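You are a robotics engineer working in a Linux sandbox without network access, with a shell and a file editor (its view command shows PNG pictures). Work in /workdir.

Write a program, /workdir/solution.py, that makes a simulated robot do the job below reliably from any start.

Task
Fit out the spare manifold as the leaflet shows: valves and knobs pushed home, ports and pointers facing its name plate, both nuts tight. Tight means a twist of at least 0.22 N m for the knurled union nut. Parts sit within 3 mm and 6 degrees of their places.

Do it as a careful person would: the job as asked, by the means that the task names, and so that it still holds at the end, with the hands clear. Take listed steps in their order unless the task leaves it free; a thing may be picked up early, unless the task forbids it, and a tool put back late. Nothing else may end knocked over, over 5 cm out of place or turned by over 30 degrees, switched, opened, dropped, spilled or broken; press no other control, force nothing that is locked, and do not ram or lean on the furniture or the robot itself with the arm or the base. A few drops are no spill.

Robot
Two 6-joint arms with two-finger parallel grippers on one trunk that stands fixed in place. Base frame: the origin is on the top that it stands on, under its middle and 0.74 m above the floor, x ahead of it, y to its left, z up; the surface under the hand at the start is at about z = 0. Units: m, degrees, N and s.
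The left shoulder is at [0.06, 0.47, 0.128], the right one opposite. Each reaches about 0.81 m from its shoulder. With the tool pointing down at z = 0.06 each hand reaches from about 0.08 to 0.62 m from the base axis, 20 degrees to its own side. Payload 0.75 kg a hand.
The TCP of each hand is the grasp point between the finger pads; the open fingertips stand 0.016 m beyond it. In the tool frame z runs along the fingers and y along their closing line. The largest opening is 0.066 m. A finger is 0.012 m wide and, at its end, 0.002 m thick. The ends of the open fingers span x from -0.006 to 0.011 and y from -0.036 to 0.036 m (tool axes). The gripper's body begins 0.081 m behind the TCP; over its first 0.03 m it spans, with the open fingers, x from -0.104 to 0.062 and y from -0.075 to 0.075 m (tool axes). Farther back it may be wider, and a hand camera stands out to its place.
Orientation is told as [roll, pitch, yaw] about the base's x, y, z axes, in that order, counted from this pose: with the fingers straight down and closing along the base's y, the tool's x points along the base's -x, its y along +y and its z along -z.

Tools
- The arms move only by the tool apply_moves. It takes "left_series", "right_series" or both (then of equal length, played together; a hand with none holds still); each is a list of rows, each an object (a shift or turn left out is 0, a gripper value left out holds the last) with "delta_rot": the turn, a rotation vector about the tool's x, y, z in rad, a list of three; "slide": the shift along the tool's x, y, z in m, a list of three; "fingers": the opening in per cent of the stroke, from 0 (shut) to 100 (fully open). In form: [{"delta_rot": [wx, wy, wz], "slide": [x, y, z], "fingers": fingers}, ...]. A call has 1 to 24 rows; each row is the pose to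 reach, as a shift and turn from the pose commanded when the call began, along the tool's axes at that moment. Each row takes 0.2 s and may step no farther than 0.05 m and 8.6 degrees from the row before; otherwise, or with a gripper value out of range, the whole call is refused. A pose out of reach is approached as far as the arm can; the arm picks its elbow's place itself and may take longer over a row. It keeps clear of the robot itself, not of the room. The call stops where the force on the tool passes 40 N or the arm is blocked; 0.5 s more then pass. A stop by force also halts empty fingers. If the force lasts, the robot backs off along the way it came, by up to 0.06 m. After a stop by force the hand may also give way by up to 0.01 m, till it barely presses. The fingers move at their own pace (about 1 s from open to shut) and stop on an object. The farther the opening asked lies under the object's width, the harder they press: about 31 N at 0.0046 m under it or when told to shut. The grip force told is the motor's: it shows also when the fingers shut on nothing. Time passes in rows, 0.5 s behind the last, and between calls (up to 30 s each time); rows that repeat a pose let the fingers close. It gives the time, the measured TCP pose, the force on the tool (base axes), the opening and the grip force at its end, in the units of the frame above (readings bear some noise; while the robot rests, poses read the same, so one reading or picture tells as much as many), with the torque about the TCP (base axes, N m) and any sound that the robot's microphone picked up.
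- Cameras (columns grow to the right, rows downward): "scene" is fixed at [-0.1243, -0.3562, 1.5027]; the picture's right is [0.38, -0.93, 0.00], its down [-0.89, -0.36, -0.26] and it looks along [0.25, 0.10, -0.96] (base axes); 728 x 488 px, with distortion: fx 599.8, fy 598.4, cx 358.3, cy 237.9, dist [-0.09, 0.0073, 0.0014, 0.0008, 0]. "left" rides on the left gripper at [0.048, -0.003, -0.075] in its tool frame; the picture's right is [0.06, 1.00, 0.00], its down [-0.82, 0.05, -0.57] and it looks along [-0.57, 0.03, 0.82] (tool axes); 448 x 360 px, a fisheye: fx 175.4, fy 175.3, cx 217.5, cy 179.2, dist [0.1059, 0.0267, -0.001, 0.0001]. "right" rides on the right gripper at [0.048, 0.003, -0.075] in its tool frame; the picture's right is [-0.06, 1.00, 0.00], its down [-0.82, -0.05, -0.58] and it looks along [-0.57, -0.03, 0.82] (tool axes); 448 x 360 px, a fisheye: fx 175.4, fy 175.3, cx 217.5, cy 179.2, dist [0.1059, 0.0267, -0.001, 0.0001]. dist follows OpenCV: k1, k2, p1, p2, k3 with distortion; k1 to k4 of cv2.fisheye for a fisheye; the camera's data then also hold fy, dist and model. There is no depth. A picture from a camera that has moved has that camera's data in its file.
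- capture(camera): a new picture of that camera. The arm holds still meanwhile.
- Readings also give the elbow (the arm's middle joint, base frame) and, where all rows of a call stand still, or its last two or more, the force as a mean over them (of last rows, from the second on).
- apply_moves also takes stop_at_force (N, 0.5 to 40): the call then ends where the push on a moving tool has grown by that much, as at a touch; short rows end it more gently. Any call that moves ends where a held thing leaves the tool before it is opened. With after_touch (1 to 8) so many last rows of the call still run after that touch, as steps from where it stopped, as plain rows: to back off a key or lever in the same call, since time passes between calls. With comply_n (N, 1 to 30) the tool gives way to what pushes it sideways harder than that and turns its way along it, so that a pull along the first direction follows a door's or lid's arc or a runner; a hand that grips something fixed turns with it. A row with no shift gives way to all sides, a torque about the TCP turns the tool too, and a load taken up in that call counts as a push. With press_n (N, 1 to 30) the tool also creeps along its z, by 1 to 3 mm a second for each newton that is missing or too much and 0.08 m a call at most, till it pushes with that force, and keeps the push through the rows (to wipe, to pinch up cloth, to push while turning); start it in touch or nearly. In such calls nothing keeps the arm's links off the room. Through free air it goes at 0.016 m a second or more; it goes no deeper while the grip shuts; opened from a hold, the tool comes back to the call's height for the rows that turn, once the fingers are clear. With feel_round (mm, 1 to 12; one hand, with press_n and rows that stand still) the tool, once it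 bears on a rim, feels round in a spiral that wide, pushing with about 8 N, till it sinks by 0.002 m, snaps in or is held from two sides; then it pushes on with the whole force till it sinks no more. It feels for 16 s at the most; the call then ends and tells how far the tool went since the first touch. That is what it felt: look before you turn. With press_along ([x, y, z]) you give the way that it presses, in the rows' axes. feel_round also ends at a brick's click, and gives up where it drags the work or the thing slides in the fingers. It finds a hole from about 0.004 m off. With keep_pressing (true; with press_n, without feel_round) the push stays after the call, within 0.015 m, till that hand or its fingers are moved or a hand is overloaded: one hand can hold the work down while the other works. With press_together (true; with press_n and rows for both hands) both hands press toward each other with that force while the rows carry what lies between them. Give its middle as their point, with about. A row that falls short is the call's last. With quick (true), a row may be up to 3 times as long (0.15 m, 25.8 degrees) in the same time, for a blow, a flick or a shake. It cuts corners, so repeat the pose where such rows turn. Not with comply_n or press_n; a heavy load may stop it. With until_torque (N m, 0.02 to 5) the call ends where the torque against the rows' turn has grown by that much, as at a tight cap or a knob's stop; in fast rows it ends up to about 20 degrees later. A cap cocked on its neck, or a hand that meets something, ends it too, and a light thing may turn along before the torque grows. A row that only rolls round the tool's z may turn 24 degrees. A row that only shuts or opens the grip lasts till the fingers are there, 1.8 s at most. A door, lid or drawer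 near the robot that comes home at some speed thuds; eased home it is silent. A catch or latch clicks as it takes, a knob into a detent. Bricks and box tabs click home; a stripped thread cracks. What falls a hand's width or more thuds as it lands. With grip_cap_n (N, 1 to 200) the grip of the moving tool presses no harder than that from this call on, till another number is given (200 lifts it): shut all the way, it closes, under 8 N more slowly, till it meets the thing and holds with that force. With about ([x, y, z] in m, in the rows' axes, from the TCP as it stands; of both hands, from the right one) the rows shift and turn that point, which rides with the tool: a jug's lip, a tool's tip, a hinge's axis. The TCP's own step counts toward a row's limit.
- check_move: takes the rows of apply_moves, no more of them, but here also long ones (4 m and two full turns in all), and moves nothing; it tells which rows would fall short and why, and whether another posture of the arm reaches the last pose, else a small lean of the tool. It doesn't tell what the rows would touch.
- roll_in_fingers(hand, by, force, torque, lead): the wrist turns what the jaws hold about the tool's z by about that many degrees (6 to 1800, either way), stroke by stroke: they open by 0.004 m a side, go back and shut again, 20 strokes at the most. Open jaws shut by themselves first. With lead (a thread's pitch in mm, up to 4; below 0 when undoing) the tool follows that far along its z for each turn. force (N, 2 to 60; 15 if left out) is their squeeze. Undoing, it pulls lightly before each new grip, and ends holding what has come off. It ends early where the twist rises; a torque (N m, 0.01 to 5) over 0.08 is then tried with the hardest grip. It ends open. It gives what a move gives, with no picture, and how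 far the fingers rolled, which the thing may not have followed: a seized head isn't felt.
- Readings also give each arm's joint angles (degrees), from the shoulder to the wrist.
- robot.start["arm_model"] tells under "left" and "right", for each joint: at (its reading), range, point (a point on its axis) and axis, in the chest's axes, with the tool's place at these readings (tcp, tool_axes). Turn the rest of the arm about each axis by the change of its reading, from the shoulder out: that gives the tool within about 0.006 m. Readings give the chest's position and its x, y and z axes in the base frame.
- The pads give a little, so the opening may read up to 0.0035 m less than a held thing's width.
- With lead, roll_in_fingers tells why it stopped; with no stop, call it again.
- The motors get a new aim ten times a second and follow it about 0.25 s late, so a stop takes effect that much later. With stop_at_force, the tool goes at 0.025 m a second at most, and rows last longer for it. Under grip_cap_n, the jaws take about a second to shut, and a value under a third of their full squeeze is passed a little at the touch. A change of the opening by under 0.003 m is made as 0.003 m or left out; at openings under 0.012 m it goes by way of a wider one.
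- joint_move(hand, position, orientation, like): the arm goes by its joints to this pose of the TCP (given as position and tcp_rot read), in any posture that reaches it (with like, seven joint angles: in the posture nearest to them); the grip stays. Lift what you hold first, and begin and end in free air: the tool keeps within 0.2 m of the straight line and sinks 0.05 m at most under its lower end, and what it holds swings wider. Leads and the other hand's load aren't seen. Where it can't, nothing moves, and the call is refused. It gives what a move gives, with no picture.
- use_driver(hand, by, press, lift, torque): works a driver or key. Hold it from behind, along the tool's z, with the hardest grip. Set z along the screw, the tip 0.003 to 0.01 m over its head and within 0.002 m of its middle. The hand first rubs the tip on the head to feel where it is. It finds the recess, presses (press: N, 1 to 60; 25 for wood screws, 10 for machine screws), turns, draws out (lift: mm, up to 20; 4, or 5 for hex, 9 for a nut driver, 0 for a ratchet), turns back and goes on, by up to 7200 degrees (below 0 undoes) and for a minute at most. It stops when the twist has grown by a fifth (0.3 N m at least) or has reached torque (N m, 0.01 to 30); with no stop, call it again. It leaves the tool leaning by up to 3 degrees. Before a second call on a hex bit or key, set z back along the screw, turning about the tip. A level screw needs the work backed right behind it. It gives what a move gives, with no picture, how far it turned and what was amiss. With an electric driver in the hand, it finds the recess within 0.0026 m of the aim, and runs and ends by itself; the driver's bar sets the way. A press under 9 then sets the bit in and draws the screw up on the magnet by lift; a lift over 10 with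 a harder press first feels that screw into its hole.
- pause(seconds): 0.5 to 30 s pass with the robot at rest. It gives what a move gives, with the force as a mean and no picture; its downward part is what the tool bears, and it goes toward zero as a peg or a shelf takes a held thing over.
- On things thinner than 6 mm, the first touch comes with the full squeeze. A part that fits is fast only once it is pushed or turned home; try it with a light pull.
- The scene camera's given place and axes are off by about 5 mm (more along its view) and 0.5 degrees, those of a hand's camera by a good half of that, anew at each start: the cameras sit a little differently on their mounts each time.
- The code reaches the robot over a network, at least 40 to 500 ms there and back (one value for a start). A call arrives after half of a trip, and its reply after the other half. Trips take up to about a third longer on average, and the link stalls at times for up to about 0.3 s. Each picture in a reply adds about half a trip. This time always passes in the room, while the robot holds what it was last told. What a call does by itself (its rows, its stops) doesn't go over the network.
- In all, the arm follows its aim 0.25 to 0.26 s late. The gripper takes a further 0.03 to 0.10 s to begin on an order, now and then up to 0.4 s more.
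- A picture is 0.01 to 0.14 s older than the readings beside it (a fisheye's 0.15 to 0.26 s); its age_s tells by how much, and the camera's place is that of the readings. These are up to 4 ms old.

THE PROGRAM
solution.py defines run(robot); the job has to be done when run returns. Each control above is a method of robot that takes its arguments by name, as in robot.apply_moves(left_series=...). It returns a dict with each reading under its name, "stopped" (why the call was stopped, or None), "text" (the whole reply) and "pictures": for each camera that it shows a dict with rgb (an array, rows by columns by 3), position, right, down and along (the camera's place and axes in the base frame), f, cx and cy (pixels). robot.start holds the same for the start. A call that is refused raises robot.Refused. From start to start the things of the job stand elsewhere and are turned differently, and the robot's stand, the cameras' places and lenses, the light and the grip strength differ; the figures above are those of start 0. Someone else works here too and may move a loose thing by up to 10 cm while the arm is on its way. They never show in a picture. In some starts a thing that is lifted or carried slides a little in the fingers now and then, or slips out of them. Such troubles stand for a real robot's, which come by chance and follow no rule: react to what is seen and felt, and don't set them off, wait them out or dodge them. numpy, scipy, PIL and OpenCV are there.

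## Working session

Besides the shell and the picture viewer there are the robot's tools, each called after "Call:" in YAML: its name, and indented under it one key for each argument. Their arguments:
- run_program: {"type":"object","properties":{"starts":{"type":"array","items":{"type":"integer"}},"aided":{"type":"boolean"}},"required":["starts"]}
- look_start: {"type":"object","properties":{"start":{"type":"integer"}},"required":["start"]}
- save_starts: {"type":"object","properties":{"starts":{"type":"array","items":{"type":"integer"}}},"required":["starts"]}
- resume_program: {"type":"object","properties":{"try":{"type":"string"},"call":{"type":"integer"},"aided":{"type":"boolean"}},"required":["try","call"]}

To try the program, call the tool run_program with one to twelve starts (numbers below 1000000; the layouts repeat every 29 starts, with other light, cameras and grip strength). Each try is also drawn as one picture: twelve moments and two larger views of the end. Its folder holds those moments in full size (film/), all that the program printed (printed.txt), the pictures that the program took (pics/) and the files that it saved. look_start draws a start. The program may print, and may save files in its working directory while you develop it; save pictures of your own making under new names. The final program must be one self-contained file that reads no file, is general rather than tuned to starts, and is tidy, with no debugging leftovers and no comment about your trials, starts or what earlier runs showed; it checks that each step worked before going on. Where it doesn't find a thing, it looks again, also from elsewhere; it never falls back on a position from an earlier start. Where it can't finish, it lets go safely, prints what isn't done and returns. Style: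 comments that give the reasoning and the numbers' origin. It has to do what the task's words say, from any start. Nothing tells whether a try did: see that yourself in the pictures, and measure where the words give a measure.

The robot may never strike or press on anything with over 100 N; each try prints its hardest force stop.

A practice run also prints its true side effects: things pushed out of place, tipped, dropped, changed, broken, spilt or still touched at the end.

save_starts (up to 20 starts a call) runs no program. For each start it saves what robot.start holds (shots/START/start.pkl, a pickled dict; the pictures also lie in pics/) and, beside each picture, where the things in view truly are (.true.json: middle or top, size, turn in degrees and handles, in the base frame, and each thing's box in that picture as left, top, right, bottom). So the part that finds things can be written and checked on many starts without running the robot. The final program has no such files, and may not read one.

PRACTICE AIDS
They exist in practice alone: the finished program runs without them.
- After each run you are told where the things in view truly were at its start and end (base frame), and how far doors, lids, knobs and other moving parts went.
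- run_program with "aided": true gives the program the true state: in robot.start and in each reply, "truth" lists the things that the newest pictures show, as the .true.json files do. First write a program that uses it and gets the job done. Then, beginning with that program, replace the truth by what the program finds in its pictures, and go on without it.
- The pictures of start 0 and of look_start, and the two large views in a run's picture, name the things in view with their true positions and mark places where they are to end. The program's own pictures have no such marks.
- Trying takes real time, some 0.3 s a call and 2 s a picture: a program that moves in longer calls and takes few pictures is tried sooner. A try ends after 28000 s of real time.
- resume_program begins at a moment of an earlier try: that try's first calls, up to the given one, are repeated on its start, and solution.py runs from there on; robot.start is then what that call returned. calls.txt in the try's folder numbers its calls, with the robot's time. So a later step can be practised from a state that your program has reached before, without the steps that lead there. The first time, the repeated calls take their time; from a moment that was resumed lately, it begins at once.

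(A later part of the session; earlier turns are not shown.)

```bash
cd /workdir; cat src/a_geom.py src/c_parts.py; cat src/b_shape.py | sed -n 1,240p
```

```text
import functools
import itertools

import cv2
import numpy as np

cv2.setNumThreads(1)

MM = 1e-3
DEG = np.pi / 180
EX, EY, EZ = np.eye(3)


# ---------------------------------------------------------------------------------------------
# Geometry. A pose is a 4 x 4 matrix; a step is a shift and a rotation vector, six numbers.
# ---------------------------------------------------------------------------------------------

def norm(v):
    return np.linalg.norm(v, axis=-1)


def unit(v):
    return v / np.maximum(norm(v), 1e-12)[..., None]


def rot(vector):
    """The rotation matrix of a rotation vector."""
    return cv2.Rodrigues(np.asarray(vector, float))[0]


def sine_vector(R):
    """The axis of a rotation times the sine of its angle."""
    return (R[..., [2, 0, 1], [1, 2, 0]] - R[..., [1, 2, 0], [2, 0, 1]]) / 2


def rotvec(R):
    """The rotation vector of a rotation matrix."""
    angle = np.arctan2(norm(sine_vector(R)), (np.trace(R) - 1) / 2)
    return unit(sine_vector(R)) * angle if angle < 3 else cv2.Rodrigues(np.array(R))[0].ravel()


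def about(axis, angles):
    """Rotations about x, y or z (0, 1, 2) for an array of angles."""
    R = np.zeros(np.shape(angles) + (3, 3))
    i, j = (axis + 1) % 3, (axis + 2) % 3
    R[..., axis, axis] = 1
    R[..., i, i] = R[..., j, j] = np.cos(angles)
    R[..., j, i], R[..., i, j] = np.sin(angles), -np.sin(angles)
    return R


def pose(R=np.eye(3), p=(0, 0, 0)):
    """A pose, or an array of them."""
    T = np.zeros(np.broadcast_shapes(np.shape(R)[:-2], np.shape(p)[:-1]) + (4, 4))
    T[..., :3, :3], T[..., :3, 3], T[..., 3, 3] = R, p, 1
    return T


def shift(x=0.0, y=0.0, z=0.0):
    return pose(p=np.stack(np.broadcast_arrays(x, y, z), -1))


def yaw(angles):
    return pose(about(2, angles))


def pitch(angles):
    return pose(about(1, angles))


def inv(T):
    R = np.swapaxes(T[..., :3, :3], -1, -2)
    return pose(R, -(R @ T[..., :3, 3:])[..., 0])


def apply(T, points):
    """Points given in the axes of pose T, in the outer axes."""
    return np.asarray(points) @ T[:3, :3].T + T[:3, 3]


def nudged(T, step):
    """T after a step in its own axes."""
    return T @ pose(rot(step[3:]), step[:3])


def step_between(A, B):
    """The step for which nudged(A, step) is B."""
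    D = inv(A) @ B
    return np.r_[D[:3, 3], rotvec(D[:3, :3])]


def carry(T):
    """The matrix that turns a step in the axes of pose T into the same motion in the outer axes."""
    R, p = T[:3, :3], T[:3, 3]
    return np.block([[R, np.cross(np.eye(3), p) @ R], [np.zeros((3, 3)), R]])


def spread_of(mm, degrees):
    """Six standard deviations of a step."""
    return np.r_[np.broadcast_to(mm, 3) * MM, np.broadcast_to(degrees, 3) * DEG]


def known_to(mm, degrees, T=np.eye(4)):
    """The information matrix of a thing at pose T whose place is known so well in the outer axes."""
    return carry(T).T @ np.diag(spread_of(mm, degrees) ** -2) @ carry(T)


def swing(a, b):
    """The smallest rotation that takes direction a to direction b."""
    normal = np.cross(a, b)
    if norm(normal) < 1e-9:
        return np.eye(3) if a @ b > 0 else rot(unit(np.cross(a, EX if abs(a[0]) < 0.9 else EY)) * np.pi)
    return rot(unit(normal) * np.arctan2(norm(normal), a @ b))


def angle_between(a, b):
    return np.arctan2(norm(np.cross(a, b)), np.sum(a * b, -1))


def wrap(angle):
    return (angle + np.pi) % (2 * np.pi) - np.pi


def heading(v):
    return np.arctan2(v[..., 1], v[..., 0])


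def ramp(x, low, high):
    """0 at low, rising to 1 at high."""
    return np.clip((x - low) / (high - low), 0, 1)
# ---------------------------------------------------------------------------------------------
# The things of the job, in mm, as measured in close pictures. The bench frame has its origin
# under the middle of the manifold, y along it to the left, and the name plate towards -x.
# ---------------------------------------------------------------------------------------------

PORT_Y, PORT_TOP = 162.1, 90.0
SPIGOT_YS, COLLAR_TOP = (96, 32, -32, -96), 65.7
VALVE_LENGTH, STEM_LENGTH, HEAD_HEIGHT = 78, 21, 17.9
SIDE_PORT = shift(z=38 * MM) @ pitch(63.1 * DEG)      # a valve's, in its own axes; it slants up towards +x


def make_manifold():
    s = Shape(1.5).box((-44.3, -195.3, 0), (44.3, 195.3, 5.2), DARK).rectangle((-41.3, -65.1), (-28.7, 65.1), 5.6)
    s.lathe([(19.8, -187.5), (23.9, -182.4), (23.9, 182.4), (19.8, 187.5)], (0, 0, 38), about(0, -np.pi / 2))
    for side in (1, -1):
        s.box((-28, side * 129.2 - 8.2, 5.2), (28, side * 129.2 + 8.2, 35.5), DARK)
        at = (0, side * PORT_Y, 0)
        s.lathe([(13.7, 50), (13.7, 74.6), (14, 74.6), (14, PORT_TOP)], at).circle(9.2, PORT_TOP, at)
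        s.circle(2.7, 5.2, (34, side * 183.2, 0)).circle(2.7, 5.2, (-34, side * 183.2, 0))     # screws
    for y in SPIGOT_YS:
        s.lathe([(10.55, 50), (10.55, COLLAR_TOP), (6.27, COLLAR_TOP), (6.27, 85.5), (4.2, 88.3)], (0, y, 0))
    return s


def make_parts():
    ring = Shape(0.7).lathe([(7, -6), (7.6, -5.4), (7.6, 5.4), (7, 6)]).circle(5.7, 6).circle(5.7, -6, normals=((0, -1),) * 2)
    ring.lathe([(9, -2.5), (11.6, -2), (13, -0.6), (13, 0.6), (11.6, 2), (9, 2.5)], paint=RED)
    plug = Shape(0.7).lathe([(13.5, 0), (13.5, 5.9), (6.95, 5.9), (6.95, 39), (6, 40)], paint=RED)
    barbs = [(6.8, 15), (6.2, 22), (6.8, 22), (6.2, 29), (6.8, 29), (5.9, 40)]
    nipple = Shape(0.7).lathe([(13.5, 0), (13.5, 5.8), (6.8, 5.8), *barbs]).circle(3.7, 40)
    nut = Shape(0.7).lathe([(20, 0), (20, 23), (18, 25)], paint=BLUE).circle(8.5, 25, paint=BLUE)
    nut.circle(14.5, 0, normals=((0, -1),) * 2, paint=BLUE)
    valve = Shape(1).lathe([(15, 0), (15, VALVE_LENGTH)], paint=DARK)
    valve.lathe([(14, 0), (14, 51.9)], SIDE_PORT[:3, 3] / MM, SIDE_PORT[:3, :3], DARK)
    knob = Shape(0.7).lathe([(3.8, -STEM_LENGTH), (4.8, -20), (4.8, 0), (14.55, 0), (14.55, 12.7), (10.1, HEAD_HEIGHT)], paint=CREAM)
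    knob.box((10, -2.9, 1.5), (25.5, 2.9, 16.8), RED)                               # the pointer, towards +x
    return {'ring': ring, 'plug': plug, 'nipple': nipple, 'nut': nut, 'valve': valve, 'knob': knob}


def make_scenery():
    """What else stands on the bench, each with how widely it is searched from there (mm in x and y, degrees)."""
    fittings = Shape(2).box((-125, -62, 0), (125, 62, 6)).box((23, -54.5, 6), (114, 54.5, 28.5))
    for y in (30, -30):
        fittings.lathe([(12, 6), (12, 15)], (-6, y, 0))
    pins = Shape(2).box((-110, -80, 0), (110, 80, 6))
    for x, y in itertools.product((-72, 28), (36, -36)):
        pins.lathe([(6, 6), (6, 21.5)], (x, y, 0))
    trap = Shape(2).box((-50, -86, 0), (50, 86, 6), DARK).box((-12, -58, 103), (12, 58, 115)).bulk((-36, -78, 6), (36, 78, 45))
    trap.bulk((-30, -50, 45), (30, 50, 100))
    for y in (44, -44):
        trap.lathe([(15, 115), (15, 133)], (0, y, 0), paint=DARK)
    # A leaflet's own z is its sheet's normal; the sheet leans back by 36 degrees over a stand.
    leaflet = Shape(3).rectangle((0, -210), (297, 210), 0).bulk((0, -210, -160), (327, 210, -0.5))
    leaning = pitch(-54 * DEG)
    return [(Thing('board', fittings, shift(0.055, 0.29)), (18, 22, 6)),
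            (Thing('board', pins, shift(0.05, -0.315)), (22, 22, 8)),
            (Thing('cartridge', Shape(1.5).lathe([(20, 0), (20, 55)]), shift(0, 0.42)), (25, 25, 1)),
            (Thing('trap', trap, shift(0, 0.57)), (20, 20, 4)),
            (Thing('leaflet', leaflet, shift(0.235, -0.01) @ leaning), (15, 70, 2.5)),
            (Thing('leaflet', leaflet, shift(0.24, 0.57) @ leaning), (15, 40, 2.5))]


MANIFOLD, SHAPES = Thing('manifold', make_manifold(), np.eye(4)), make_parts()
# ---------------------------------------------------------------------------------------------
# Shapes: unions of cone frusta and boxes, which can tell their visible edges and what they hide.
# ---------------------------------------------------------------------------------------------

STEEL, DARK, RED, BLUE, CREAM = range(5)   # paints


class Shape:
    """Built from sizes in mm; everything it returns is in m, in the shape's own axes."""

    def __init__(self, spacing=1.0):
        self.spacing = spacing
        self.cones = np.zeros((0, 17))     # rotation (9), origin (3), r0, z0, r1, z1, paint
        self.boxes = np.zeros((0, 7))      # middle (3), half sizes (3), paint
        self.marks = np.zeros((0, 13))     # fixed edge points: place, tangent, two face normals, paint

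    def _mark(self, points, tangents, normal_a, normal_b, paint):
        columns = np.broadcast_arrays(points * MM, tangents, normal_a, normal_b)
        self.marks = np.vstack([self.marks, np.c_[np.hstack(columns), np.full(len(points), paint)]])
        return self

    def circle(self, r, z, at=(0, 0, 0), R=np.eye(3), normals=((0, 1), (0, 1)), paint=STEEL):
        """A round edge; normals are those of its two faces as (outward, upward)."""
        n = max(8, int(2 * np.pi * r / self.spacing))
        phi = np.arange(n) * 2 * np.pi / n
        out = np.c_[np.cos(phi), np.sin(phi), np.zeros(n)] @ R.T
        faces = [a * out + b * R[:, 2] for a, b in normals]
        return self._mark(at + r * out + z * R[:, 2], np.cross(R[:, 2], out), *faces, paint)

    def line(self, a, b, normal_a=EZ, normal_b=EZ, paint=STEEL):
        a, b = np.array(a, float), np.array(b, float)
        n = max(2, int(norm(b - a) / self.spacing))
        return self._mark(a + (np.arange(n)[:, None] + 0.5) / n * (b - a), unit(b - a), normal_a, normal_b, paint)

    def rectangle(self, low, high, z):
        corners = [(low[0], low[1], z), (high[0], low[1], z), (high[0], high[1], z), (low[0], high[1], z)]
        for a, b in zip(corners, corners[1:] + corners[:1]):
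            self.line(a, b)
        return self

    def lathe(self, profile, at=(0, 0, 0), R=np.eye(3), paint=STEEL):
        """A turned body about z from (radius, height) corners, listed from the bottom up."""
        corners = np.array([(0, profile[0][1]), *profile, (0, profile[-1][1])], float)
        normals = unit(np.diff(corners, axis=0)[:, ::-1] * [1, -1])
        for i, (r, z) in enumerate(corners[1:-1]):
            self.circle(r, z, at, R, normals[i:i + 2], paint)
        for a, b in zip(corners, corners[1:]):
            if b[1] > a[1]:
                self.cones = np.vstack([self.cones, np.r_[R.ravel(), np.r_[at, a, b] * MM, paint]])
        return self

    def rod(self, a, b, r):
        return self.lathe([(r, 0), (r, norm(b - a))], a, swing(EZ, unit(b - a)))

    def bulk(self, low, high, paint=STEEL):
        """A box that takes up room but shows no edges."""
        self.boxes = np.vstack([self.boxes, np.r_[np.add(low, high) / 2 * MM, np.subtract(high, low) / 2 * MM, paint]])
        return self

    def box(self, low, high, paint=STEEL):
        middle, half = np.add(low, high) / 2, np.subtract(high, low) / 2
        for along, u, v in ((EX, EY, EZ), (EY, EZ, EX), (EZ, EX, EY)):
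            for su, sv in itertools.product((1, -1), repeat=2):
                c = middle + (su * u + sv * v) * half
                self.line(c - along * half, c + along * half, su * u, sv * v, paint)
        return self.bulk(low, high, paint)

    def _frusta(self):
        return self.cones[:, :9].reshape(-1, 3, 3), self.cones[:, 9:12], *self.cones[:, 12:].T

    def _outlines(self, eye):
        """Points on the lines along which the frusta turn away from the eye."""
        R, origin, r0, z0, r1, z1, paint = self._frusta()
        e = np.einsum('mij,mi->mj', R, eye - origin)
        slope = (r1 - r0) / (z1 - z0)
        cosine = (r0 + slope * (e[:, 2] - z0)) / np.maximum(np.hypot(e[:, 0], e[:, 1]), 1e-9)
        counts = np.where(abs(cosine) < 0.98, np.round((z1 - z0) / (self.spacing * MM)), 0).astype(int)
        m = np.repeat(np.arange(len(counts)), counts)
        part = (np.arange(len(m)) - (np.cumsum(counts) - counts)[m] + 0.5) / counts[m]
        m, part, side = np.r_[m, m], np.r_[part, part], np.repeat([1, -1], len(m))
        phi = heading(e[m]) + side * np.arccos(cosine[m])
        out, up = np.cos(phi)[:, None] * R[m, :, 0] + np.sin(phi)[:, None] * R[m, :, 1], R[m, :, 2]
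        rise, k = (part * (z1 - z0)[m])[:, None], slope[m, None]
        points = origin[m] + (r0[m, None] + k * rise) * out + (z0[m, None] + rise) * up
        return points, unit(up + k * out), unit(out - k * up), paint[m]

    def edges(self, eye):
        """Edge points that face the eye: places, tangents, outward normals (0 at creases), paints."""
        P, a, b = self.marks[:, :3], self.marks[:, 6:9], self.marks[:, 9:12]
        sight = unit(eye - P)
        fa, fb = np.sum(a * sight, 1), np.sum(b * sight, 1)
        outline = fa * fb < 0
        # A blunt crease, or one on a dark thing, shows too little contrast to be of use.
        crisp = (np.sum(a * b, 1) < 0.65) & (self.marks[:, 12] != DARK)
        keep = (np.maximum(fa, fb) > 0) & (outline | crisp | np.all(a == b, 1))
        paint = np.where(np.maximum(fa, fb) < 0.4, STEEL, self.marks[:, 12])       # at a grazing angle any paint shines like steel
        fixed = P[keep], self.marks[keep, 3:6], ((a + b) * outline[:, None])[keep], paint[keep]
        return [np.concatenate(pair) for pair in zip(fixed, self._outlines(eye))]

    def depths(self, eye, directions, grow=0.0):
        """How far along each ray it enters each frustum and box, grown by that much; inf for a miss."""
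        R, origin, r0, z0, r1, z1, _ = self._frusta()
        ex, ey, ez = np.einsum('mij,mi->jm', R, eye - origin)
        dx, dy, dz = (directions @ R[:, :, i].T for i in range(3))
        dz = np.where(abs(dz) < 1e-9, 1e-9, dz)
        ta, tb = (z0 - max(grow, 0) - ez) / dz, (z1 + max(grow, 0) - ez) / dz
        near, away = np.maximum(np.minimum(ta, tb), 0), np.maximum(ta, tb)
        slope = (r1 - r0) / (z1 - z0)
        radius, widening = r0 + grow + slope * (ez - z0), slope * dz
        # Inside the endless cone, a t^2 + 2 b t + c is negative.
        a, b = dx * dx + dy * dy - widening ** 2, dx * ex + dy * ey - radius * widening
        c = ex * ex + ey * ey - radius ** 2
        root = b * b - a * c
        side = np.where(root > 0, c / (np.sqrt(abs(root)) - b + 1e-15), -1)
        entry = np.where((a * near + 2 * b) * near + c < 0, near, side)
        found = [np.where((near <= entry) & (entry < away), entry, np.inf)]
        safe = np.where(abs(directions) < 1e-9, 1e-9, directions)
        for box in self.boxes:
            middle, half = (box[:3] - eye) / safe, (box[3:6] + grow) / abs(safe)
            entry = np.maximum((middle - half).max(1), 0)
            found.append(np.where(entry < (middle + half).min(1), entry, np.inf))
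        return np.column_stack(found)

    def paints_seen(self, eye, directions):
        """The paint that each ray meets first; -1 for a miss."""
        depths = self.depths(eye, directions)
        paints = np.r_[self.cones[:, -1], self.boxes[:, -1]].astype(int)
        return np.where(np.isfinite(depths.min(1)), paints[depths.argmin(1)], -1)

    def distances(self, points):
        """How far each point lies outside each frustum and box (below 0: inside)."""
        R, origin, r0, z0, r1, z1, _ = self._frusta()
        x, y, z = (points @ R[:, :, i].T - np.sum(origin * R[:, :, i], 1) for i in range(3))
        out, up, dr, dz = np.sqrt(x * x + y * y) - r0, z - z0, r1 - r0, z1 - z0
        along = np.clip((out * dr + up * dz) / (dr * dr + dz * dz), 0, 1)
        aside, past = out - along * dr, np.maximum(-up, up - dz)
        to_side, to_end = aside ** 2 + (up - along * dz) ** 2, np.maximum(out - dr * (2 * up > dz), 0) ** 2 + past ** 2
        found = [np.sqrt(np.minimum(to_side, to_end)) * np.where((aside < 0) & (past < 0), -1, 1)]
        for box in self.boxes:
            beyond = abs(points - box[:3]) - box[3:6]
            found.append(norm(np.maximum(beyond, 0)) + np.minimum(beyond.max(1), 0))
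        return np.column_stack(found)

    def bounds(self):
        """The middle and the half sizes of a box round the shape."""
        middles, halves = self.boxes[:, :3], self.boxes[:, 3:6]
        points = np.vstack([self.marks[:, :3], middles - halves, middles + halves])
        return (points.min(0) + points.max(0)) / 2, np.ptp(points, axis=0) / 2

    def skin(self):
        """Points spread over the shape's surface, some 7 mm apart, each with its paint."""
        found = []
        for R, origin, r0, z0, r1, z1, paint in zip(*self._frusta()):
            for part in np.linspace(0, 1, int((z1 - z0) / (9 * MM)) + 2):
                r, z = r0 + part * (r1 - r0), z0 + part * (z1 - z0)
                found += [(*(origin + R @ (r * np.cos(phi), r * np.sin(phi), z)), paint) for phi in np.arange(12) * 30 * DEG]
        for box in self.boxes:
            found += [(*(box[:3] + box[3:6] * signs), box[6]) for signs in itertools.product((-1, 0, 1), repeat=3)]
        found = np.array(found)
        found = found[self.distances(found[:, :3]).min(1) > -0.5 * MM]
        return found[np.unique(np.round(found[:, :3] / (4 * MM)), axis=0, return_index=True)[1]]


class Squashed(Shape):
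    """A shape as it looks when pressed to that share of its width, along a direction through a point."""

    def __init__(self, shape, point, direction, share):
        vars(self).update(vars(shape))
        A = np.eye(3) - (1 - share) * np.outer(direction, direction)
        self.press = pose(A, point - A @ point)
        self.undo = np.linalg.inv(self.press)

    def edges(self, eye):
        points, tangents, outward, paint = super().edges(apply(self.undo, eye))
        return apply(self.press, points), tangents @ self.press[:3, :3], outward, paint

    def depths(self, eye, directions, grow=0.0):
        return super().depths(apply(self.undo, eye), directions @ self.undo[:3, :3], grow)


class Thing:
    """A shape at a pose."""

    def __init__(self, kind, shape, T):
        self.kind, self.shape, self.pose = kind, shape, T
        self.failed = []                       # the tool's turns in the grasps that went wrong where it lies
        self.troubles, self.looked_after = 0, False

    @property
    def middle(self):
        return apply(self.pose, self.shape.bounds[0])

    @property
    def radius(self):
        return norm(self.shape.bounds[1])

    @property
    def skin(self):
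        return apply(self.pose, self.shape.skin[:, :3])

    def at(self, T):
        return Thing(self.kind, self.shape, T)


def first_hits(things, eye, rays, grow=0.0):
    """How far along each ray the nearest of the things lies; inf where it meets none."""
    found = np.full(len(rays), np.inf)
    for thing in things:
        way, radius = thing.middle - eye, thing.radius + 2 * abs(grow)
        near = np.flatnonzero(way @ way - np.maximum(rays @ way, 0) ** 2 < radius ** 2)
        if len(near):
            R = thing.pose[:3, :3]
            depths = thing.shape.depths((eye - thing.pose[:3, 3]) @ R, rays[near] @ R, grow)
            found[near] = np.minimum(found[near], depths.min(1, initial=np.inf))
    return found


def hidden(things, eye, points, grow=0.0):
    """Which of the points the things hide from the eye."""
    return first_hits(things, eye, unit(points - eye), grow) < norm(points - eye) - 0.8 * MM


def gaps(spheres, things, bench=True):
    """How far each point, or sphere (x, y, z, radius), is from the things and the bench top, up to 20 mm."""
    flat = spheres.reshape(-1, spheres.shape[-1])
    centres, radii = np.ascontiguousarray(flat[:, :3]), flat[:, 3:].sum(1)
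    found = np.minimum(centres[:, 2] - radii if bench else np.ones(len(flat)), 20 * MM)
    for thing in things:
        middle, half = thing.shape.bounds
        R, origin = thing.pose[:3, :3], thing.pose[:3, 3]
        near = np.arange(len(flat))
        for axis in (2, 0, 1):
            along = centres[near] @ R[:, axis] - origin @ R[:, axis]
            near = near[abs(along - middle[axis]) - half[axis] - radii[near] < found[near]]
        if len(near):
            distances = thing.shape.distances((centres[near] - origin) @ R).min(1)
            found[near] = np.minimum(found[near], distances - radii[near])
    return found.reshape(spheres.shape[:-1])
```

```bash
cd /workdir; cat src/e_arm.py src/f_room.py
```

```text
# ---------------------------------------------------------------------------------------------
# The arms: kinematics, calibration on the manifold, and moves that allow for the joints' friction.
# ---------------------------------------------------------------------------------------------

UPPER_ARM, FOREARM, HAND = np.array([0.05955, 0, 0.3]), 0.3, 0.1997        # from robot.start['arm_model']
# The joints' ranges, narrowed by the 5 degrees that a reading may be off and away from the
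# stretched elbow and the straight wrist, where small moves of the tool need large ones of the joints.
LOWEST, HIGHEST = np.array([-165, -95, 16, -150, 14, -168]) * DEG, np.array([165, 64, 168, 150, 120, 168]) * DEG
FULL_OPENING = 0.0659
PARKED = shift(0.24, 0, 0.17) @ pitch(np.pi)     # the tool at rest: straight ahead of the shoulder, well above the bench
CAMERA_MOUNTS = {'left': pose(rot(np.array([-28.14, -26.45, 83.64]) * DEG), (0.04774, -0.0029, -0.075)),
                 'right': pose(rot(np.array([-26.88, -28.6, 90.19]) * DEG), (0.04774, 0.003, -0.075))}
# A finger's corners in tool axes (mm, y from its pad): the two of its tip, and up its two sharp edges.
FINGER_CORNERS = np.array([(9.06, 0.03, 16.3), (-1.1, -0.1, 16.1), (19.75, 24.26, -38), (-27.42, 7.33, -55)])
FINGER_OUTLINE = np.array([(9.3, -0.3, 16.6), (-1.3, -0.4, 16.4), (-27.4, 7, -55), (-25, 6, -80), (-20, 35, -80),
                           (20, 35, -80), (21, 27, -62), (26, 26, -58), (27, 24, -46), (19.8, 24.5, -38)])
PAD_X, TIP_Z = 4.0, 16.4                     # mm; the middle of a fingertip's edge, in tool axes
# The gripper's body, its cameras and the wrist, as spheres in tool axes, with 5 mm to spare.
BODY = np.array([(x, y, -96, 20) for x in (-15, 15) for y in range(-60, 61, 20)]
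                + [(x, y, -96, 20) for x in (-89, -65, -40) for y in (-15, 15)]
                + [(48, 0, -88, 24), (-70, 0, -125, 37), (0, 0, -130, 50), (0, 0, -170, 47), (0, 0, -200, 47)]) * MM


def make_keep_out():
    """Round its mast and its arms' feet the robot lets no hand in; these sizes are fitted to what check_move tells.
    Within 10 mm of them it may still hold the hand back, which does no harm: the grasp falls short and another is tried."""
    shape = Shape(40).lathe([(65, 0), (65, 45), (45, 120), (45, 900)])
    for side in (1, -1):
        shape.lathe([(125, 0), (125, 28), (69, 146), (69, 175)], (60, 470 * side, 0))
    return Thing('robot', shape, np.eye(4))


KEEP_OUT = make_keep_out()


def links(q):
    """For arrays of joint angles: the elbow, the wrist and the tool's pose, counted from the shoulder."""
    q = np.moveaxis(q, -1, 0)
    R = about(2, q[0]) @ about(1, q[1])
    elbow = R @ UPPER_ARM
    R = R @ about(1, q[2] - np.pi / 2)
    wrist = elbow + FOREARM * R[..., 0]
    R = R @ about(0, q[3]) @ about(1, q[4]) @ about(0, q[5]) @ about(1, np.pi / 2)
    return elbow, wrist, pose(R, wrist + HAND * R[..., 2])


def forward(q):
    return links(q)[2]


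def inverse(T):
    """The joint angles, elbow up, for arrays of tool poses; out of reach the arm is stretched."""
    x, y, z = np.moveaxis(T[..., :3, 3] - HAND * T[..., :3, 2], -1, 0)
    out, upper = np.hypot(x, y), norm(UPPER_ARM)
    span = np.hypot(out, z)
    rise = np.arctan2(z, out) + np.arccos(np.clip((upper ** 2 + span ** 2 - FOREARM ** 2) / (2 * upper * span), -1, 1))
    waist, shoulder = np.arctan2(y, x), np.arctan2(UPPER_ARM[2], UPPER_ARM[0]) - rise
    dip = np.arctan2(upper * np.sin(rise) - z, out - upper * np.cos(rise))
    M = about(1, -dip) @ about(2, -waist) @ T[..., :3, :3] @ about(1, -np.pi / 2)
    return np.stack([waist, shoulder, dip - shoulder + np.pi / 2, np.arctan2(M[..., 1, 0], -M[..., 2, 0]),
                     np.arccos(np.clip(M[..., 0, 0], -1, 1)), np.arctan2(M[..., 0, 1], M[..., 0, 2])], -1)


def joint_margin(q):
    return np.minimum(q - LOWEST, HIGHEST - q).min(-1)


def strain(q):
    """What a posture costs: little in the middle of the ranges, inf outside them. A nearly
    stretched arm is the least exact, and its friction reads as up to 27 N."""
    margin = joint_margin(q)
    cost = ramp(margin, 14 * DEG, 0) + 2 * ramp(q[..., 2], 42 * DEG, 16 * DEG) + 0.2 * abs(q[..., 3])
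    return np.where(margin < 0, np.inf, cost)


def friction(q):
    """How far each joint sags under its command, and by how much more that has to lead it before it moves.
    Both are fitted to commands and readings, and grow with the levers at which the links' weights hang."""
    elbow, wrist, T = links(q)
    upper, fore, hand = np.array([elbow, wrist - elbow, T[:3, 2]]) @ (np.cos(q[0]), np.sin(q[0]), 0)
    load = 3.3 * upper + 1.84 * fore + 0.14 * hand
    return (np.array([0, 0.21 + load, 2.37 * fore - 0.31, 0, 0.25 * hand, 0]) * DEG,
            np.array([0.14, 0.52 + 0.53 * abs(load), 0.47, 0.19, 0.2, 0.22]) * DEG)


def finger_edges(width):
    s = Shape(1.0)
    for side in (1, -1):
        a, b, c, d = (FINGER_CORNERS + [0, width / MM / 2, 0]) * [1, side, 1]
        for start, end, first, last in ((a, b, 0.12, 0.88), (b, d, 0.03, 0.95), (a, c, 0.03, 0.9)):
            s.line(start + first * (end - start), start + last * (end - start), EX - EZ, EX - EZ)
    return s


# Points on one finger in tool axes (mm, y from its pad); it widens and thickens from the tip on.
FINGER = np.array([(x, y, TIP_Z - back, 0) for back in (0, 4, 8, 13, 19, 26, 34, 43, 54, 66, 80)
                   for x in np.linspace(-1.3 - 0.366 * back, 9.3 + 0.2 * back, 3 if back < 30 else 4)
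                   for y in (0.1 * back, 2 + 0.42 * min(back, 60))])


def fingers_at(width):
    """Both fingers as spheres without radius, for an opening or an array of them."""
    one = FINGER * MM + np.multiply.outer(width, [0, 0.5, 0, 0])[..., None, :]
    return np.concatenate([one, one * [1, -1, 1, 1]], -2)


ROUGH_HAND = np.vstack([fingers_at(0.046)[::7], BODY])


def placed(T, spheres):
    """Points or spheres given in the axes of each of the poses T, in the outer axes."""
    centres, radii = spheres[..., :3] @ np.swapaxes(T[..., :3, :3], -1, -2) + T[..., None, :3, 3], spheres[..., 3:]
    return np.concatenate([centres, np.broadcast_to(radii, centres.shape[:-1] + radii.shape[-1:])], -1)


class Link:
    """The line to the robot; it keeps the newest readings."""

    def __init__(self, robot):
        self.robot, self.readings = robot, robot.start

    def call(self, name, **arguments):
        self.readings = getattr(self.robot, name)(**arguments)
        return self.readings

    def picture(self, camera):
        return self.robot.capture(camera=camera)['pictures'][camera]


class Arm:
    """One arm. Its poses and joint angles are the true ones, in the bench frame, unless named as read."""

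    def __init__(self, link, name):
        self.link, self.name, self.side = link, name, 1 if name == 'left' else -1
        self.shoulder_read = np.array([0.06, 0.47 * self.side, 0.1281])
        self.base = np.eye(4)                    # the robot's base in the bench frame
        self.errors = np.zeros(15)               # of the joints (6), the shoulder's place (3), the camera (6)
        self.sightings = []
        self.local = np.eye(4)                   # what the newest picture adds to them, for this posture
        self.aim = np.eye(4)                     # the commanded pose, which the robot doesn't tell
        self.adrift = True                       # whether a stop, a push or a row out of reach has changed that
        self.load, self.grasp = None, None       # the part in the fingers, at its pose in tool axes, and how it was taken
        self.sight = None                        # the view that gave that pose
        # The fingers show in every picture, and so tell how the camera really sits on the hand.
        view = View(link.robot.start['pictures'][name])
        view.pose = CAMERA_MOUNTS[name]
        fingers = Thing('fingers', finger_edges(self.width), np.eye(4))
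        self.mount = inv(fit([view], fingers, known_to(2.5, 0.2), (16, 10, 6, 4, 2, 2)).pose) @ CAMERA_MOUNTS[name]

    def reading(self, what):
        return np.array(self.link.readings[f'{self.name}_{what}'], float)

    @property
    def width(self):
        return float(self.reading('width'))

    @property
    def read(self):
        """The joint angles as read; the tool's pose gives them finer than their own readings do."""
        a, b, c = self.reading('tcp_rot') * DEG
        return inverse(pose(about(2, c) @ about(1, b) @ about(0, a) @ about(1, np.pi), self.reading('position') - self.shoulder_read))

    @property
    def q(self):
        return self.read + self.errors[:6]

    @property
    def shoulder(self):
        return self.local @ self.base @ shift(*self.shoulder_read + self.errors[6:9])

    @property
    def tool(self):
        return self.shoulder @ forward(self.q)

    def solve(self, T):
        return inverse(inv(self.shoulder) @ T)

    # ----- the room that it takes up

    def foot(self):
        shape = Shape(40).lathe([(111, 0), (111, 22), (72, 22), (72, 175)])
        return Thing('arm', shape, self.base @ shift(*self.shoulder_read[:2]))

    def body(self, with_hand):
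        """The links as they stand now, generously."""
        elbow, wrist, T = links(self.q)
        shape = Shape(40).rod(-0.15 * elbow / MM, 1.15 * elbow / MM, 68).rod(elbow / MM, wrist / MM, 52)
        if with_hand:
            shape.lathe([(50, -240), (112, -150), (112, -78), (70, -60), (42, 18)], T[:3, 3] / MM, T[:3, :3])
        return Thing('arm', shape, self.shoulder)

    def leeway(self, q):
        """How far the hand keeps off the robot itself, which goes by the angles as read. The wrist
        also has to stay ahead of the waist's axis, or the waist would swing round."""
        elbow, wrist, T = links(q - self.errors[:6])
        hand = placed(T, ROUGH_HAND)
        along = np.clip(hand[..., :3] @ elbow[..., None] / (UPPER_ARM @ UPPER_ARM), 0, 1)
        upper_arm = norm(hand[..., :3] - along * elbow[..., None, :]) - hand[..., 3] - 0.07
        ahead = wrist[..., 0] * np.cos(q[..., 0]) + wrist[..., 1] * np.sin(q[..., 0]) - 0.07
        return np.minimum(np.minimum(gaps(hand + np.r_[self.shoulder_read, 0], [KEEP_OUT], bench=False), upper_arm).min(-1), ahead)

    def room_at(self, q, width, things, load=None):
        """How far the arm at these joint angles, with this load (spheres in tool axes), keeps off the things and itself."""
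        elbow, wrist, T = links(q)
        forearm = wrist[..., None, :] + np.array([0.2, 0.45, 0.7])[:, None] * (elbow - wrist)[..., None, :]
        spheres = np.concatenate([placed(T, fingers_at(width)), placed(T, BODY if load is None else np.vstack([BODY, load])),
                                  np.concatenate([forearm, np.full(forearm.shape[:-1] + (1,), 0.05)], -1)], -2)
        return np.minimum(gaps(placed(self.shoulder, spheres), things).min(-1), self.leeway(q))

    # ----- seeing

    def cameras(self, read, errors):
        """The camera's poses for arrays of readings (second index) and of errors (first index)."""
        tools = shift(*(self.shoulder_read + errors[:, None, 6:9]).transpose(2, 0, 1)) @ forward(read + errors[:, None, :6])
        return self.base @ tools @ np.array([nudged(self.mount, e[9:]) for e in errors])[:, None]

    def place_camera(self, view):
        view.pose = self.cameras(view.read[None], self.errors[None])[0, 0]

    def look(self):
        """A picture from this hand, with the fingers masked; the arm must have come to rest."""
        view = View(self.link.picture(self.name))
        view.arm, view.read, view.arms = self, self.read, [self.body(with_hand=False)]
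        self.local = np.eye(4)
        self.place_camera(view)
        view.clear[338:] = 0                     # the palm
        for side in (1, -1):
            corners = (FINGER_OUTLINE * MM + EY * self.width / 2) * [1, side, 1]
            outline = np.linspace(corners, np.roll(corners, -1, 0), 8, axis=1).reshape(-1, 3)
            uv = np.round(view.pixels(apply(inv(nudged(self.mount, self.errors[9:])), outline))).astype(np.int32)
            cv2.fillPoly(view.clear, [uv], 0)
            cv2.polylines(view.clear, [uv], True, 0, 6)
        return view

    def calibrate(self, view, seen):
        """Take in how this view showed the manifold, and solve for the arm's errors anew."""
        camera = inv(seen.pose) @ view.pose
        covariance = np.linalg.inv(carry(camera).T @ seen.information @ carry(camera) + known_to(50, 20))
        # The model of constant joint errors holds to about 0.5 mm and 0.15 degrees.
        covariance += np.diag(spread_of(0.5, 0.15) ** 2)
        self.sightings.append((view.read, camera, np.linalg.cholesky(np.linalg.inv(covariance)).T))
        del self.sightings[10:-24]               # the survey's, which lie wide apart, and the newest stay
        read, cameras, weights = (np.array(column) for column in zip(*self.sightings))
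        expected = np.r_[np.full(6, 2.5 * DEG), np.full(3, 10 * MM), spread_of(0.4, 0.15)]
        for _ in range(4):                       # Gauss-Newton, in units of the expected errors, soft on outliers
            D = inv(cameras) @ self.cameras(read, self.errors + np.vstack([np.zeros(15), np.diag(expected) / 100]))
            misfits = (weights @ np.concatenate([D[..., :3, 3], sine_vector(D[..., :3, :3])], -1)[..., None]).reshape(16, -1)
            J = (misfits[1:] - misfits[0]) * 100
            trust = J / np.hypot(1, misfits[0] / 2)
            self.errors = self.errors - expected * np.linalg.solve(trust @ J.T + np.eye(15), trust @ misfits[0] + self.errors / expected)
        self.place_camera(view)

    # ----- moving

    def send(self, aims, width=None, **options):
        """Command these poses, one a row; gives why the robot stopped, or None."""
        for first in range(0, len(aims), 21):    # so that a call turns the tool by less than half a turn
            steps = [step_between(self.aim, aim) for aim in aims[first:first + 21]]
            rows = [{'slide': step[:3].tolist(), 'delta_rot': step[3:].tolist()} for step in steps]
            if width is not None:
                rows[0]['fingers'] = float(np.clip(100 * width / FULL_OPENING, 0, 100))
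            reply = self.link.call('apply_moves', **{f'{self.name}_series': rows}, **options)
            self.aim = nudged(self.aim, steps[-1])
            self.adrift |= bool(reply['stopped']) or 'press_n' in options or 'out of reach' in reply['text']
            if reply['stopped']:
                return reply['stopped']
        return None

    def follow(self, joints, width=None, rest=0, **options):
        """Go through these joint angles, each command leading its joint by just its slack; rest adds rows that stand still."""
        if self.adrift:
            self.anchor()
        lead, commands = np.zeros(6), [inverse(self.aim)]
        goals = np.array(joints) - self.errors[:6]
        for goal, step in zip(goals, np.diff([self.read, *goals], axis=0)):
            lead = np.clip(lead + step / (0.1 * DEG), -1, 1)
            sag, slack = friction(goal + self.errors[:6])
            command = goal - sag + lead * slack
            jump = step_between(forward(commands[-1]), forward(command))
            rows = max(norm(jump[:3]) / 0.045, norm(jump[3:]) / (8 * DEG))
            commands.extend(np.linspace(commands[-1], command, int(rows) + 2)[1:])
        return self.send(forward(np.array(commands[1:] + commands[-1:] * rest)), width, **options)

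    def line(self, goal, pace=0.02, turn=6 * DEG, **options):
        """Take the tool straight to the goal, by at most that shift and turn a row."""
        start = self.tool
        step = step_between(start, goal)
        rows = int(max(norm(step[:3]) / pace, norm(step[3:]) / turn)) + 1
        poses = np.array([nudged(start, step * (i + 1) / rows) for i in range(rows)])
        return self.follow(self.solve(poses), **options)

    def miss(self, goal):
        return norm(self.tool[:3, 3] - goal[:3, 3])

    def settle(self, goal, within, tries, **options):
        """Go to the goal, and again till the tool is that near. Each call ends some 0.9 mm off
        along each axis by chance, so only a small share of a miss is taken for a lasting error."""
        aim = goal
        for _ in range(tries):
            if self.line(aim, **options) or self.miss(goal) < within:
                break
            aim = shift(*0.3 * np.clip((goal - self.tool)[:3, 3], -3 * MM, 3 * MM)) @ aim

    def swing_to(self, q, **options):
        """Turn all joints evenly to the angles q, at 0.2 m/s at most."""
        return self.follow(between(self.q, q, 0.04, 7.5 * DEG)[1:], **options)

    def grip(self, width, **options):
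        return self.send([self.aim], width, **options)

    def jump_to(self, T, **options):
        """Command this pose outright, counted from the shoulder as read; unlike rows, that leaves the command known."""
        R = T[:3, :3] @ about(1, np.pi)
        angles = np.arctan2([R[2, 1], -R[2, 0], R[1, 0]], [R[2, 2], norm(R[:2, 0]), R[0, 0]])
        self.link.call('joint_move', hand=self.name, position=(T[:3, 3] + self.shoulder_read).tolist(),
                       orientation=(angles / DEG).tolist(), **options)
        self.aim, self.adrift = T, False

    def anchor(self):
        """Make the command known again by commanding the present pose; failing that, a stop has left it at the reading."""
        try:
            self.jump_to(forward(self.read - friction(self.q)[0]), like=self.reading('joint angles').tolist())
        except self.link.robot.Refused:
            self.aim, self.adrift = forward(self.read), False


def between(a, b, pace, angle):
    """Joint angles from a to b, so close that the tool shifts and turns by no more than that between them."""
    poses = forward(np.linspace(a, b, 9))
    steps = inv(poses[:-1]) @ poses[1:]
    turned = np.arccos(np.clip((np.trace(steps[:, :3, :3], axis1=1, axis2=2) - 1) / 2, -1, 1))
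    return np.linspace(a, b, int(8 * max(norm(steps[:, :3, 3]).max() / pace, turned.max() / angle)) + 2)
# ---------------------------------------------------------------------------------------------
# The room: what stands where, ways through it, and places to look from.
# ---------------------------------------------------------------------------------------------

class Trouble(Exception):
    """A step did not work out; the job goes on from what can then be seen."""


# Where a hand may go first, and come from last, on its way: outward from the shoulder, to its left, and up.
DETOURS = [(0, 0, 0.04), (-0.01, 0, 0.08), (-0.03, 0, 0.13), (-0.07, 0, 0.18), (-0.13, 0, 0.22), (0.08, 0, 0.15),
           (-0.1, 0, 0.08), *((out, side, 0.17) for out in (-0.06, 0.03) for side in (-0.13, 0.13))]


def raised(q, detour):
    """The joint angles with the hand so displaced, as far as their ranges allow."""
    return np.clip(inverse(shift(*about(2, q[0]) @ detour) @ forward(q)), LOWEST, HIGHEST)


def as_load(part):
    return None if part is None else np.c_[part.skin, np.full(len(part.skin), MM)]


# Directions for the tool to look in: every 45 degrees about its z, at slants up to 54 degrees.
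OUTLOOKS = np.array([yaw(towards) @ pitch(np.pi - slant * DEG) @ yaw(spin)
                     for slant in (0, 18, 36, 54) for towards in np.arange(12 if slant else 1) * 30 * DEG
                     for spin in np.arange(8) * 45 * DEG])
SIGHT = unit(np.array([-0.2, 0, 1]))           # in tool axes, a line from the camera that passes clear of the fingertips


class Room:
    """Both arms and all that stands on the bench. One arm works at a time, while the other is parked."""

    def __init__(self, robot):
        self.link = Link(robot)
        self.arms = [Arm(self.link, name) for name in ('left', 'right')]
        self.fixed, self.parts = [], []          # the manifold, the scenery and the robot's stand; the job's parts
        self.working = None                      # the arm that isn't parked
        self.fallen = None                       # a part that has slipped out, where it was last held
        self.searches = 0                        # how often the bench has been gone over for what is missing now
        self.random = np.random.default_rng(0)

    def things(self, *without):
        return [thing for thing in self.fixed + self.parts if thing not in without]

    def other(self, arm):
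        return self.arms[arm is self.arms[0]]

    def park(self, arm):
        self.travel(arm, inverse(PARKED))
        self.working = None

    def route(self, arm, goal, width):
        """Joint angles to go through to the goal: straight there, or with either end raised first."""
        things = self.things() + [self.other(arm).body(with_hand=True)]
        load = as_load(arm.load)
        ends = np.array([arm.q, goal])
        places, room = forward(ends)[:, :3, 3], arm.room_at(ends, width, things, load)

        @functools.cache
        def spare(a, b):
            """The least that a leg leaves beyond the 12 mm wanted; near its ends less will do."""
            q = between(np.array(a), np.array(b), 0.012, 4 * DEG)
            away = norm(forward(q)[:, None, :3, 3] - places)
            wanted = np.minimum((room - 0.3 * abs(room) - MM + 0.15 * away).min(1), 0.012)
            return (arm.room_at(q, width, things, load) - wanted).min()

        starts, goals = ([tuple(q)] + [tuple(raised(q, detour)) for detour in DETOURS] for q in ends)
        ways = [(starts[0], a, b, goals[0]) for a in starts for b in goals]
        ways.sort(key=lambda way: (abs(np.diff(way, axis=0)) @ [0.3, 1, 1, 0.1, 0.1, 0.05]).sum())
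        for least in (0, -0.006):
            for way in ways:
                if all(spare(way[i], way[i + 1]) >= least for i in (0, 2, 1)):
                    return [np.array(q) for before, q in zip(way, way[1:]) if q != before]
        raise Trouble(f'the {arm.name} arm finds no way')

    def travel(self, arm, goal, width=None, rest=0):
        """Take the arm to these joint angles; each leg is a call of its own, so that no corner is cut."""
        if self.working not in (None, arm):
            self.park(self.working)
        self.working = arm
        width = None if arm.load else width
        legs = self.route(arm, goal, max(arm.width, width or 0))
        for q in legs:
            if arm.swing_to(q, width=width, rest=rest if q is legs[-1] else 0):
                raise Trouble(f'the {arm.name} arm was stopped on its way')

    def viewpoint(self, arm, point, distance, unlike=(), slant=0.0):
        """Joint angles for a free sight of the point, near that slant and from another side than the views in unlike."""
        sights = OUTLOOKS[:, :3, :3] @ SIGHT
        eyes = point - distance * sights
        tools = pose(p=eyes) @ OUTLOOKS @ shift(*-arm.mount[:3, 3])
        q = arm.solve(tools)
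        cost = strain(q) + 2 * abs(angle_between(sights, -EZ) - slant) + 0.25 * abs(q - arm.q).max(1)
        cost[tools[:, 2, 3] < 0.07] = np.inf     # stay above all that may lie there unseen
        for view in unlike:
            cost += 3 * ramp(angle_between(sights, point - view.eye), 40 * DEG, 10 * DEG)
        things = self.things() + [self.other(arm).body(with_hand=True)] * (self.working in (None, arm))
        # What lies at the point itself doesn't count as hiding it.
        screens = [thing for thing in self.things() if thing.kind != 'unexplored' and norm(thing.middle - point) > 0.02]
        order = np.argsort(cost)[:min(np.isfinite(cost).sum(), 96)]
        for some in np.array_split(order, len(order) // 12 + 1):
            for i in some[arm.room_at(q[some], FULL_OPENING, things, as_load(arm.load)) > 0.012]:
                if not hidden(screens, eyes[i], point[None] - 0.02 * sights[i], 4 * MM)[0]:
                    return q[i], cost[i]
        return None, np.inf

    def look(self, arm):
        """A picture from the hand; where the manifold shows in it, that corrects the arm's calibration."""
        view = arm.look()
        view.arms.append(self.other(arm).body(with_hand=True))
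        others = self.parts + ([arm.load.at(arm.tool @ arm.load.pose)] if arm.load else [])
        if len(Edges(view, MANIFOLD, others, gap=7.0).points) < 30:
            return view
        # Till it is calibrated, the camera may be off by 6 degrees, or 20 px.
        tries = sweep([view], MANIFOLD, view.pose, spread_of(8, 3.5))[:3] if len(arm.sightings) < 4 else [MANIFOLD]
        seen = best_of(fit([view], guess, known_to(20, 6), (6, 3, 2), others) for guess in tries)
        if seen.share > 0.45:
            arm.calibrate(view, seen)
            arm.local = inv(fit([view], MANIFOLD, known_to(0.8, 0.25, inv(view.pose)), (3, 2), others).pose)
            view.pose = arm.local @ view.pose
        return view

    def look_at(self, point, distance, arms=None, unlike=(), slant=0.0):
        """A picture of the point from whichever of the arms has the best sight of it; None if none has any."""
        options = [(arm, *self.viewpoint(arm, point, distance, unlike, slant)) for arm in arms or self.arms]
        arm, q, _ = min(options, key=lambda option: option[2] + 0.7 * (option[0] is not self.working))
        if q is None:
            return None
        self.travel(arm, q, FULL_OPENING, rest=1)
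        return self.look(arm)
```

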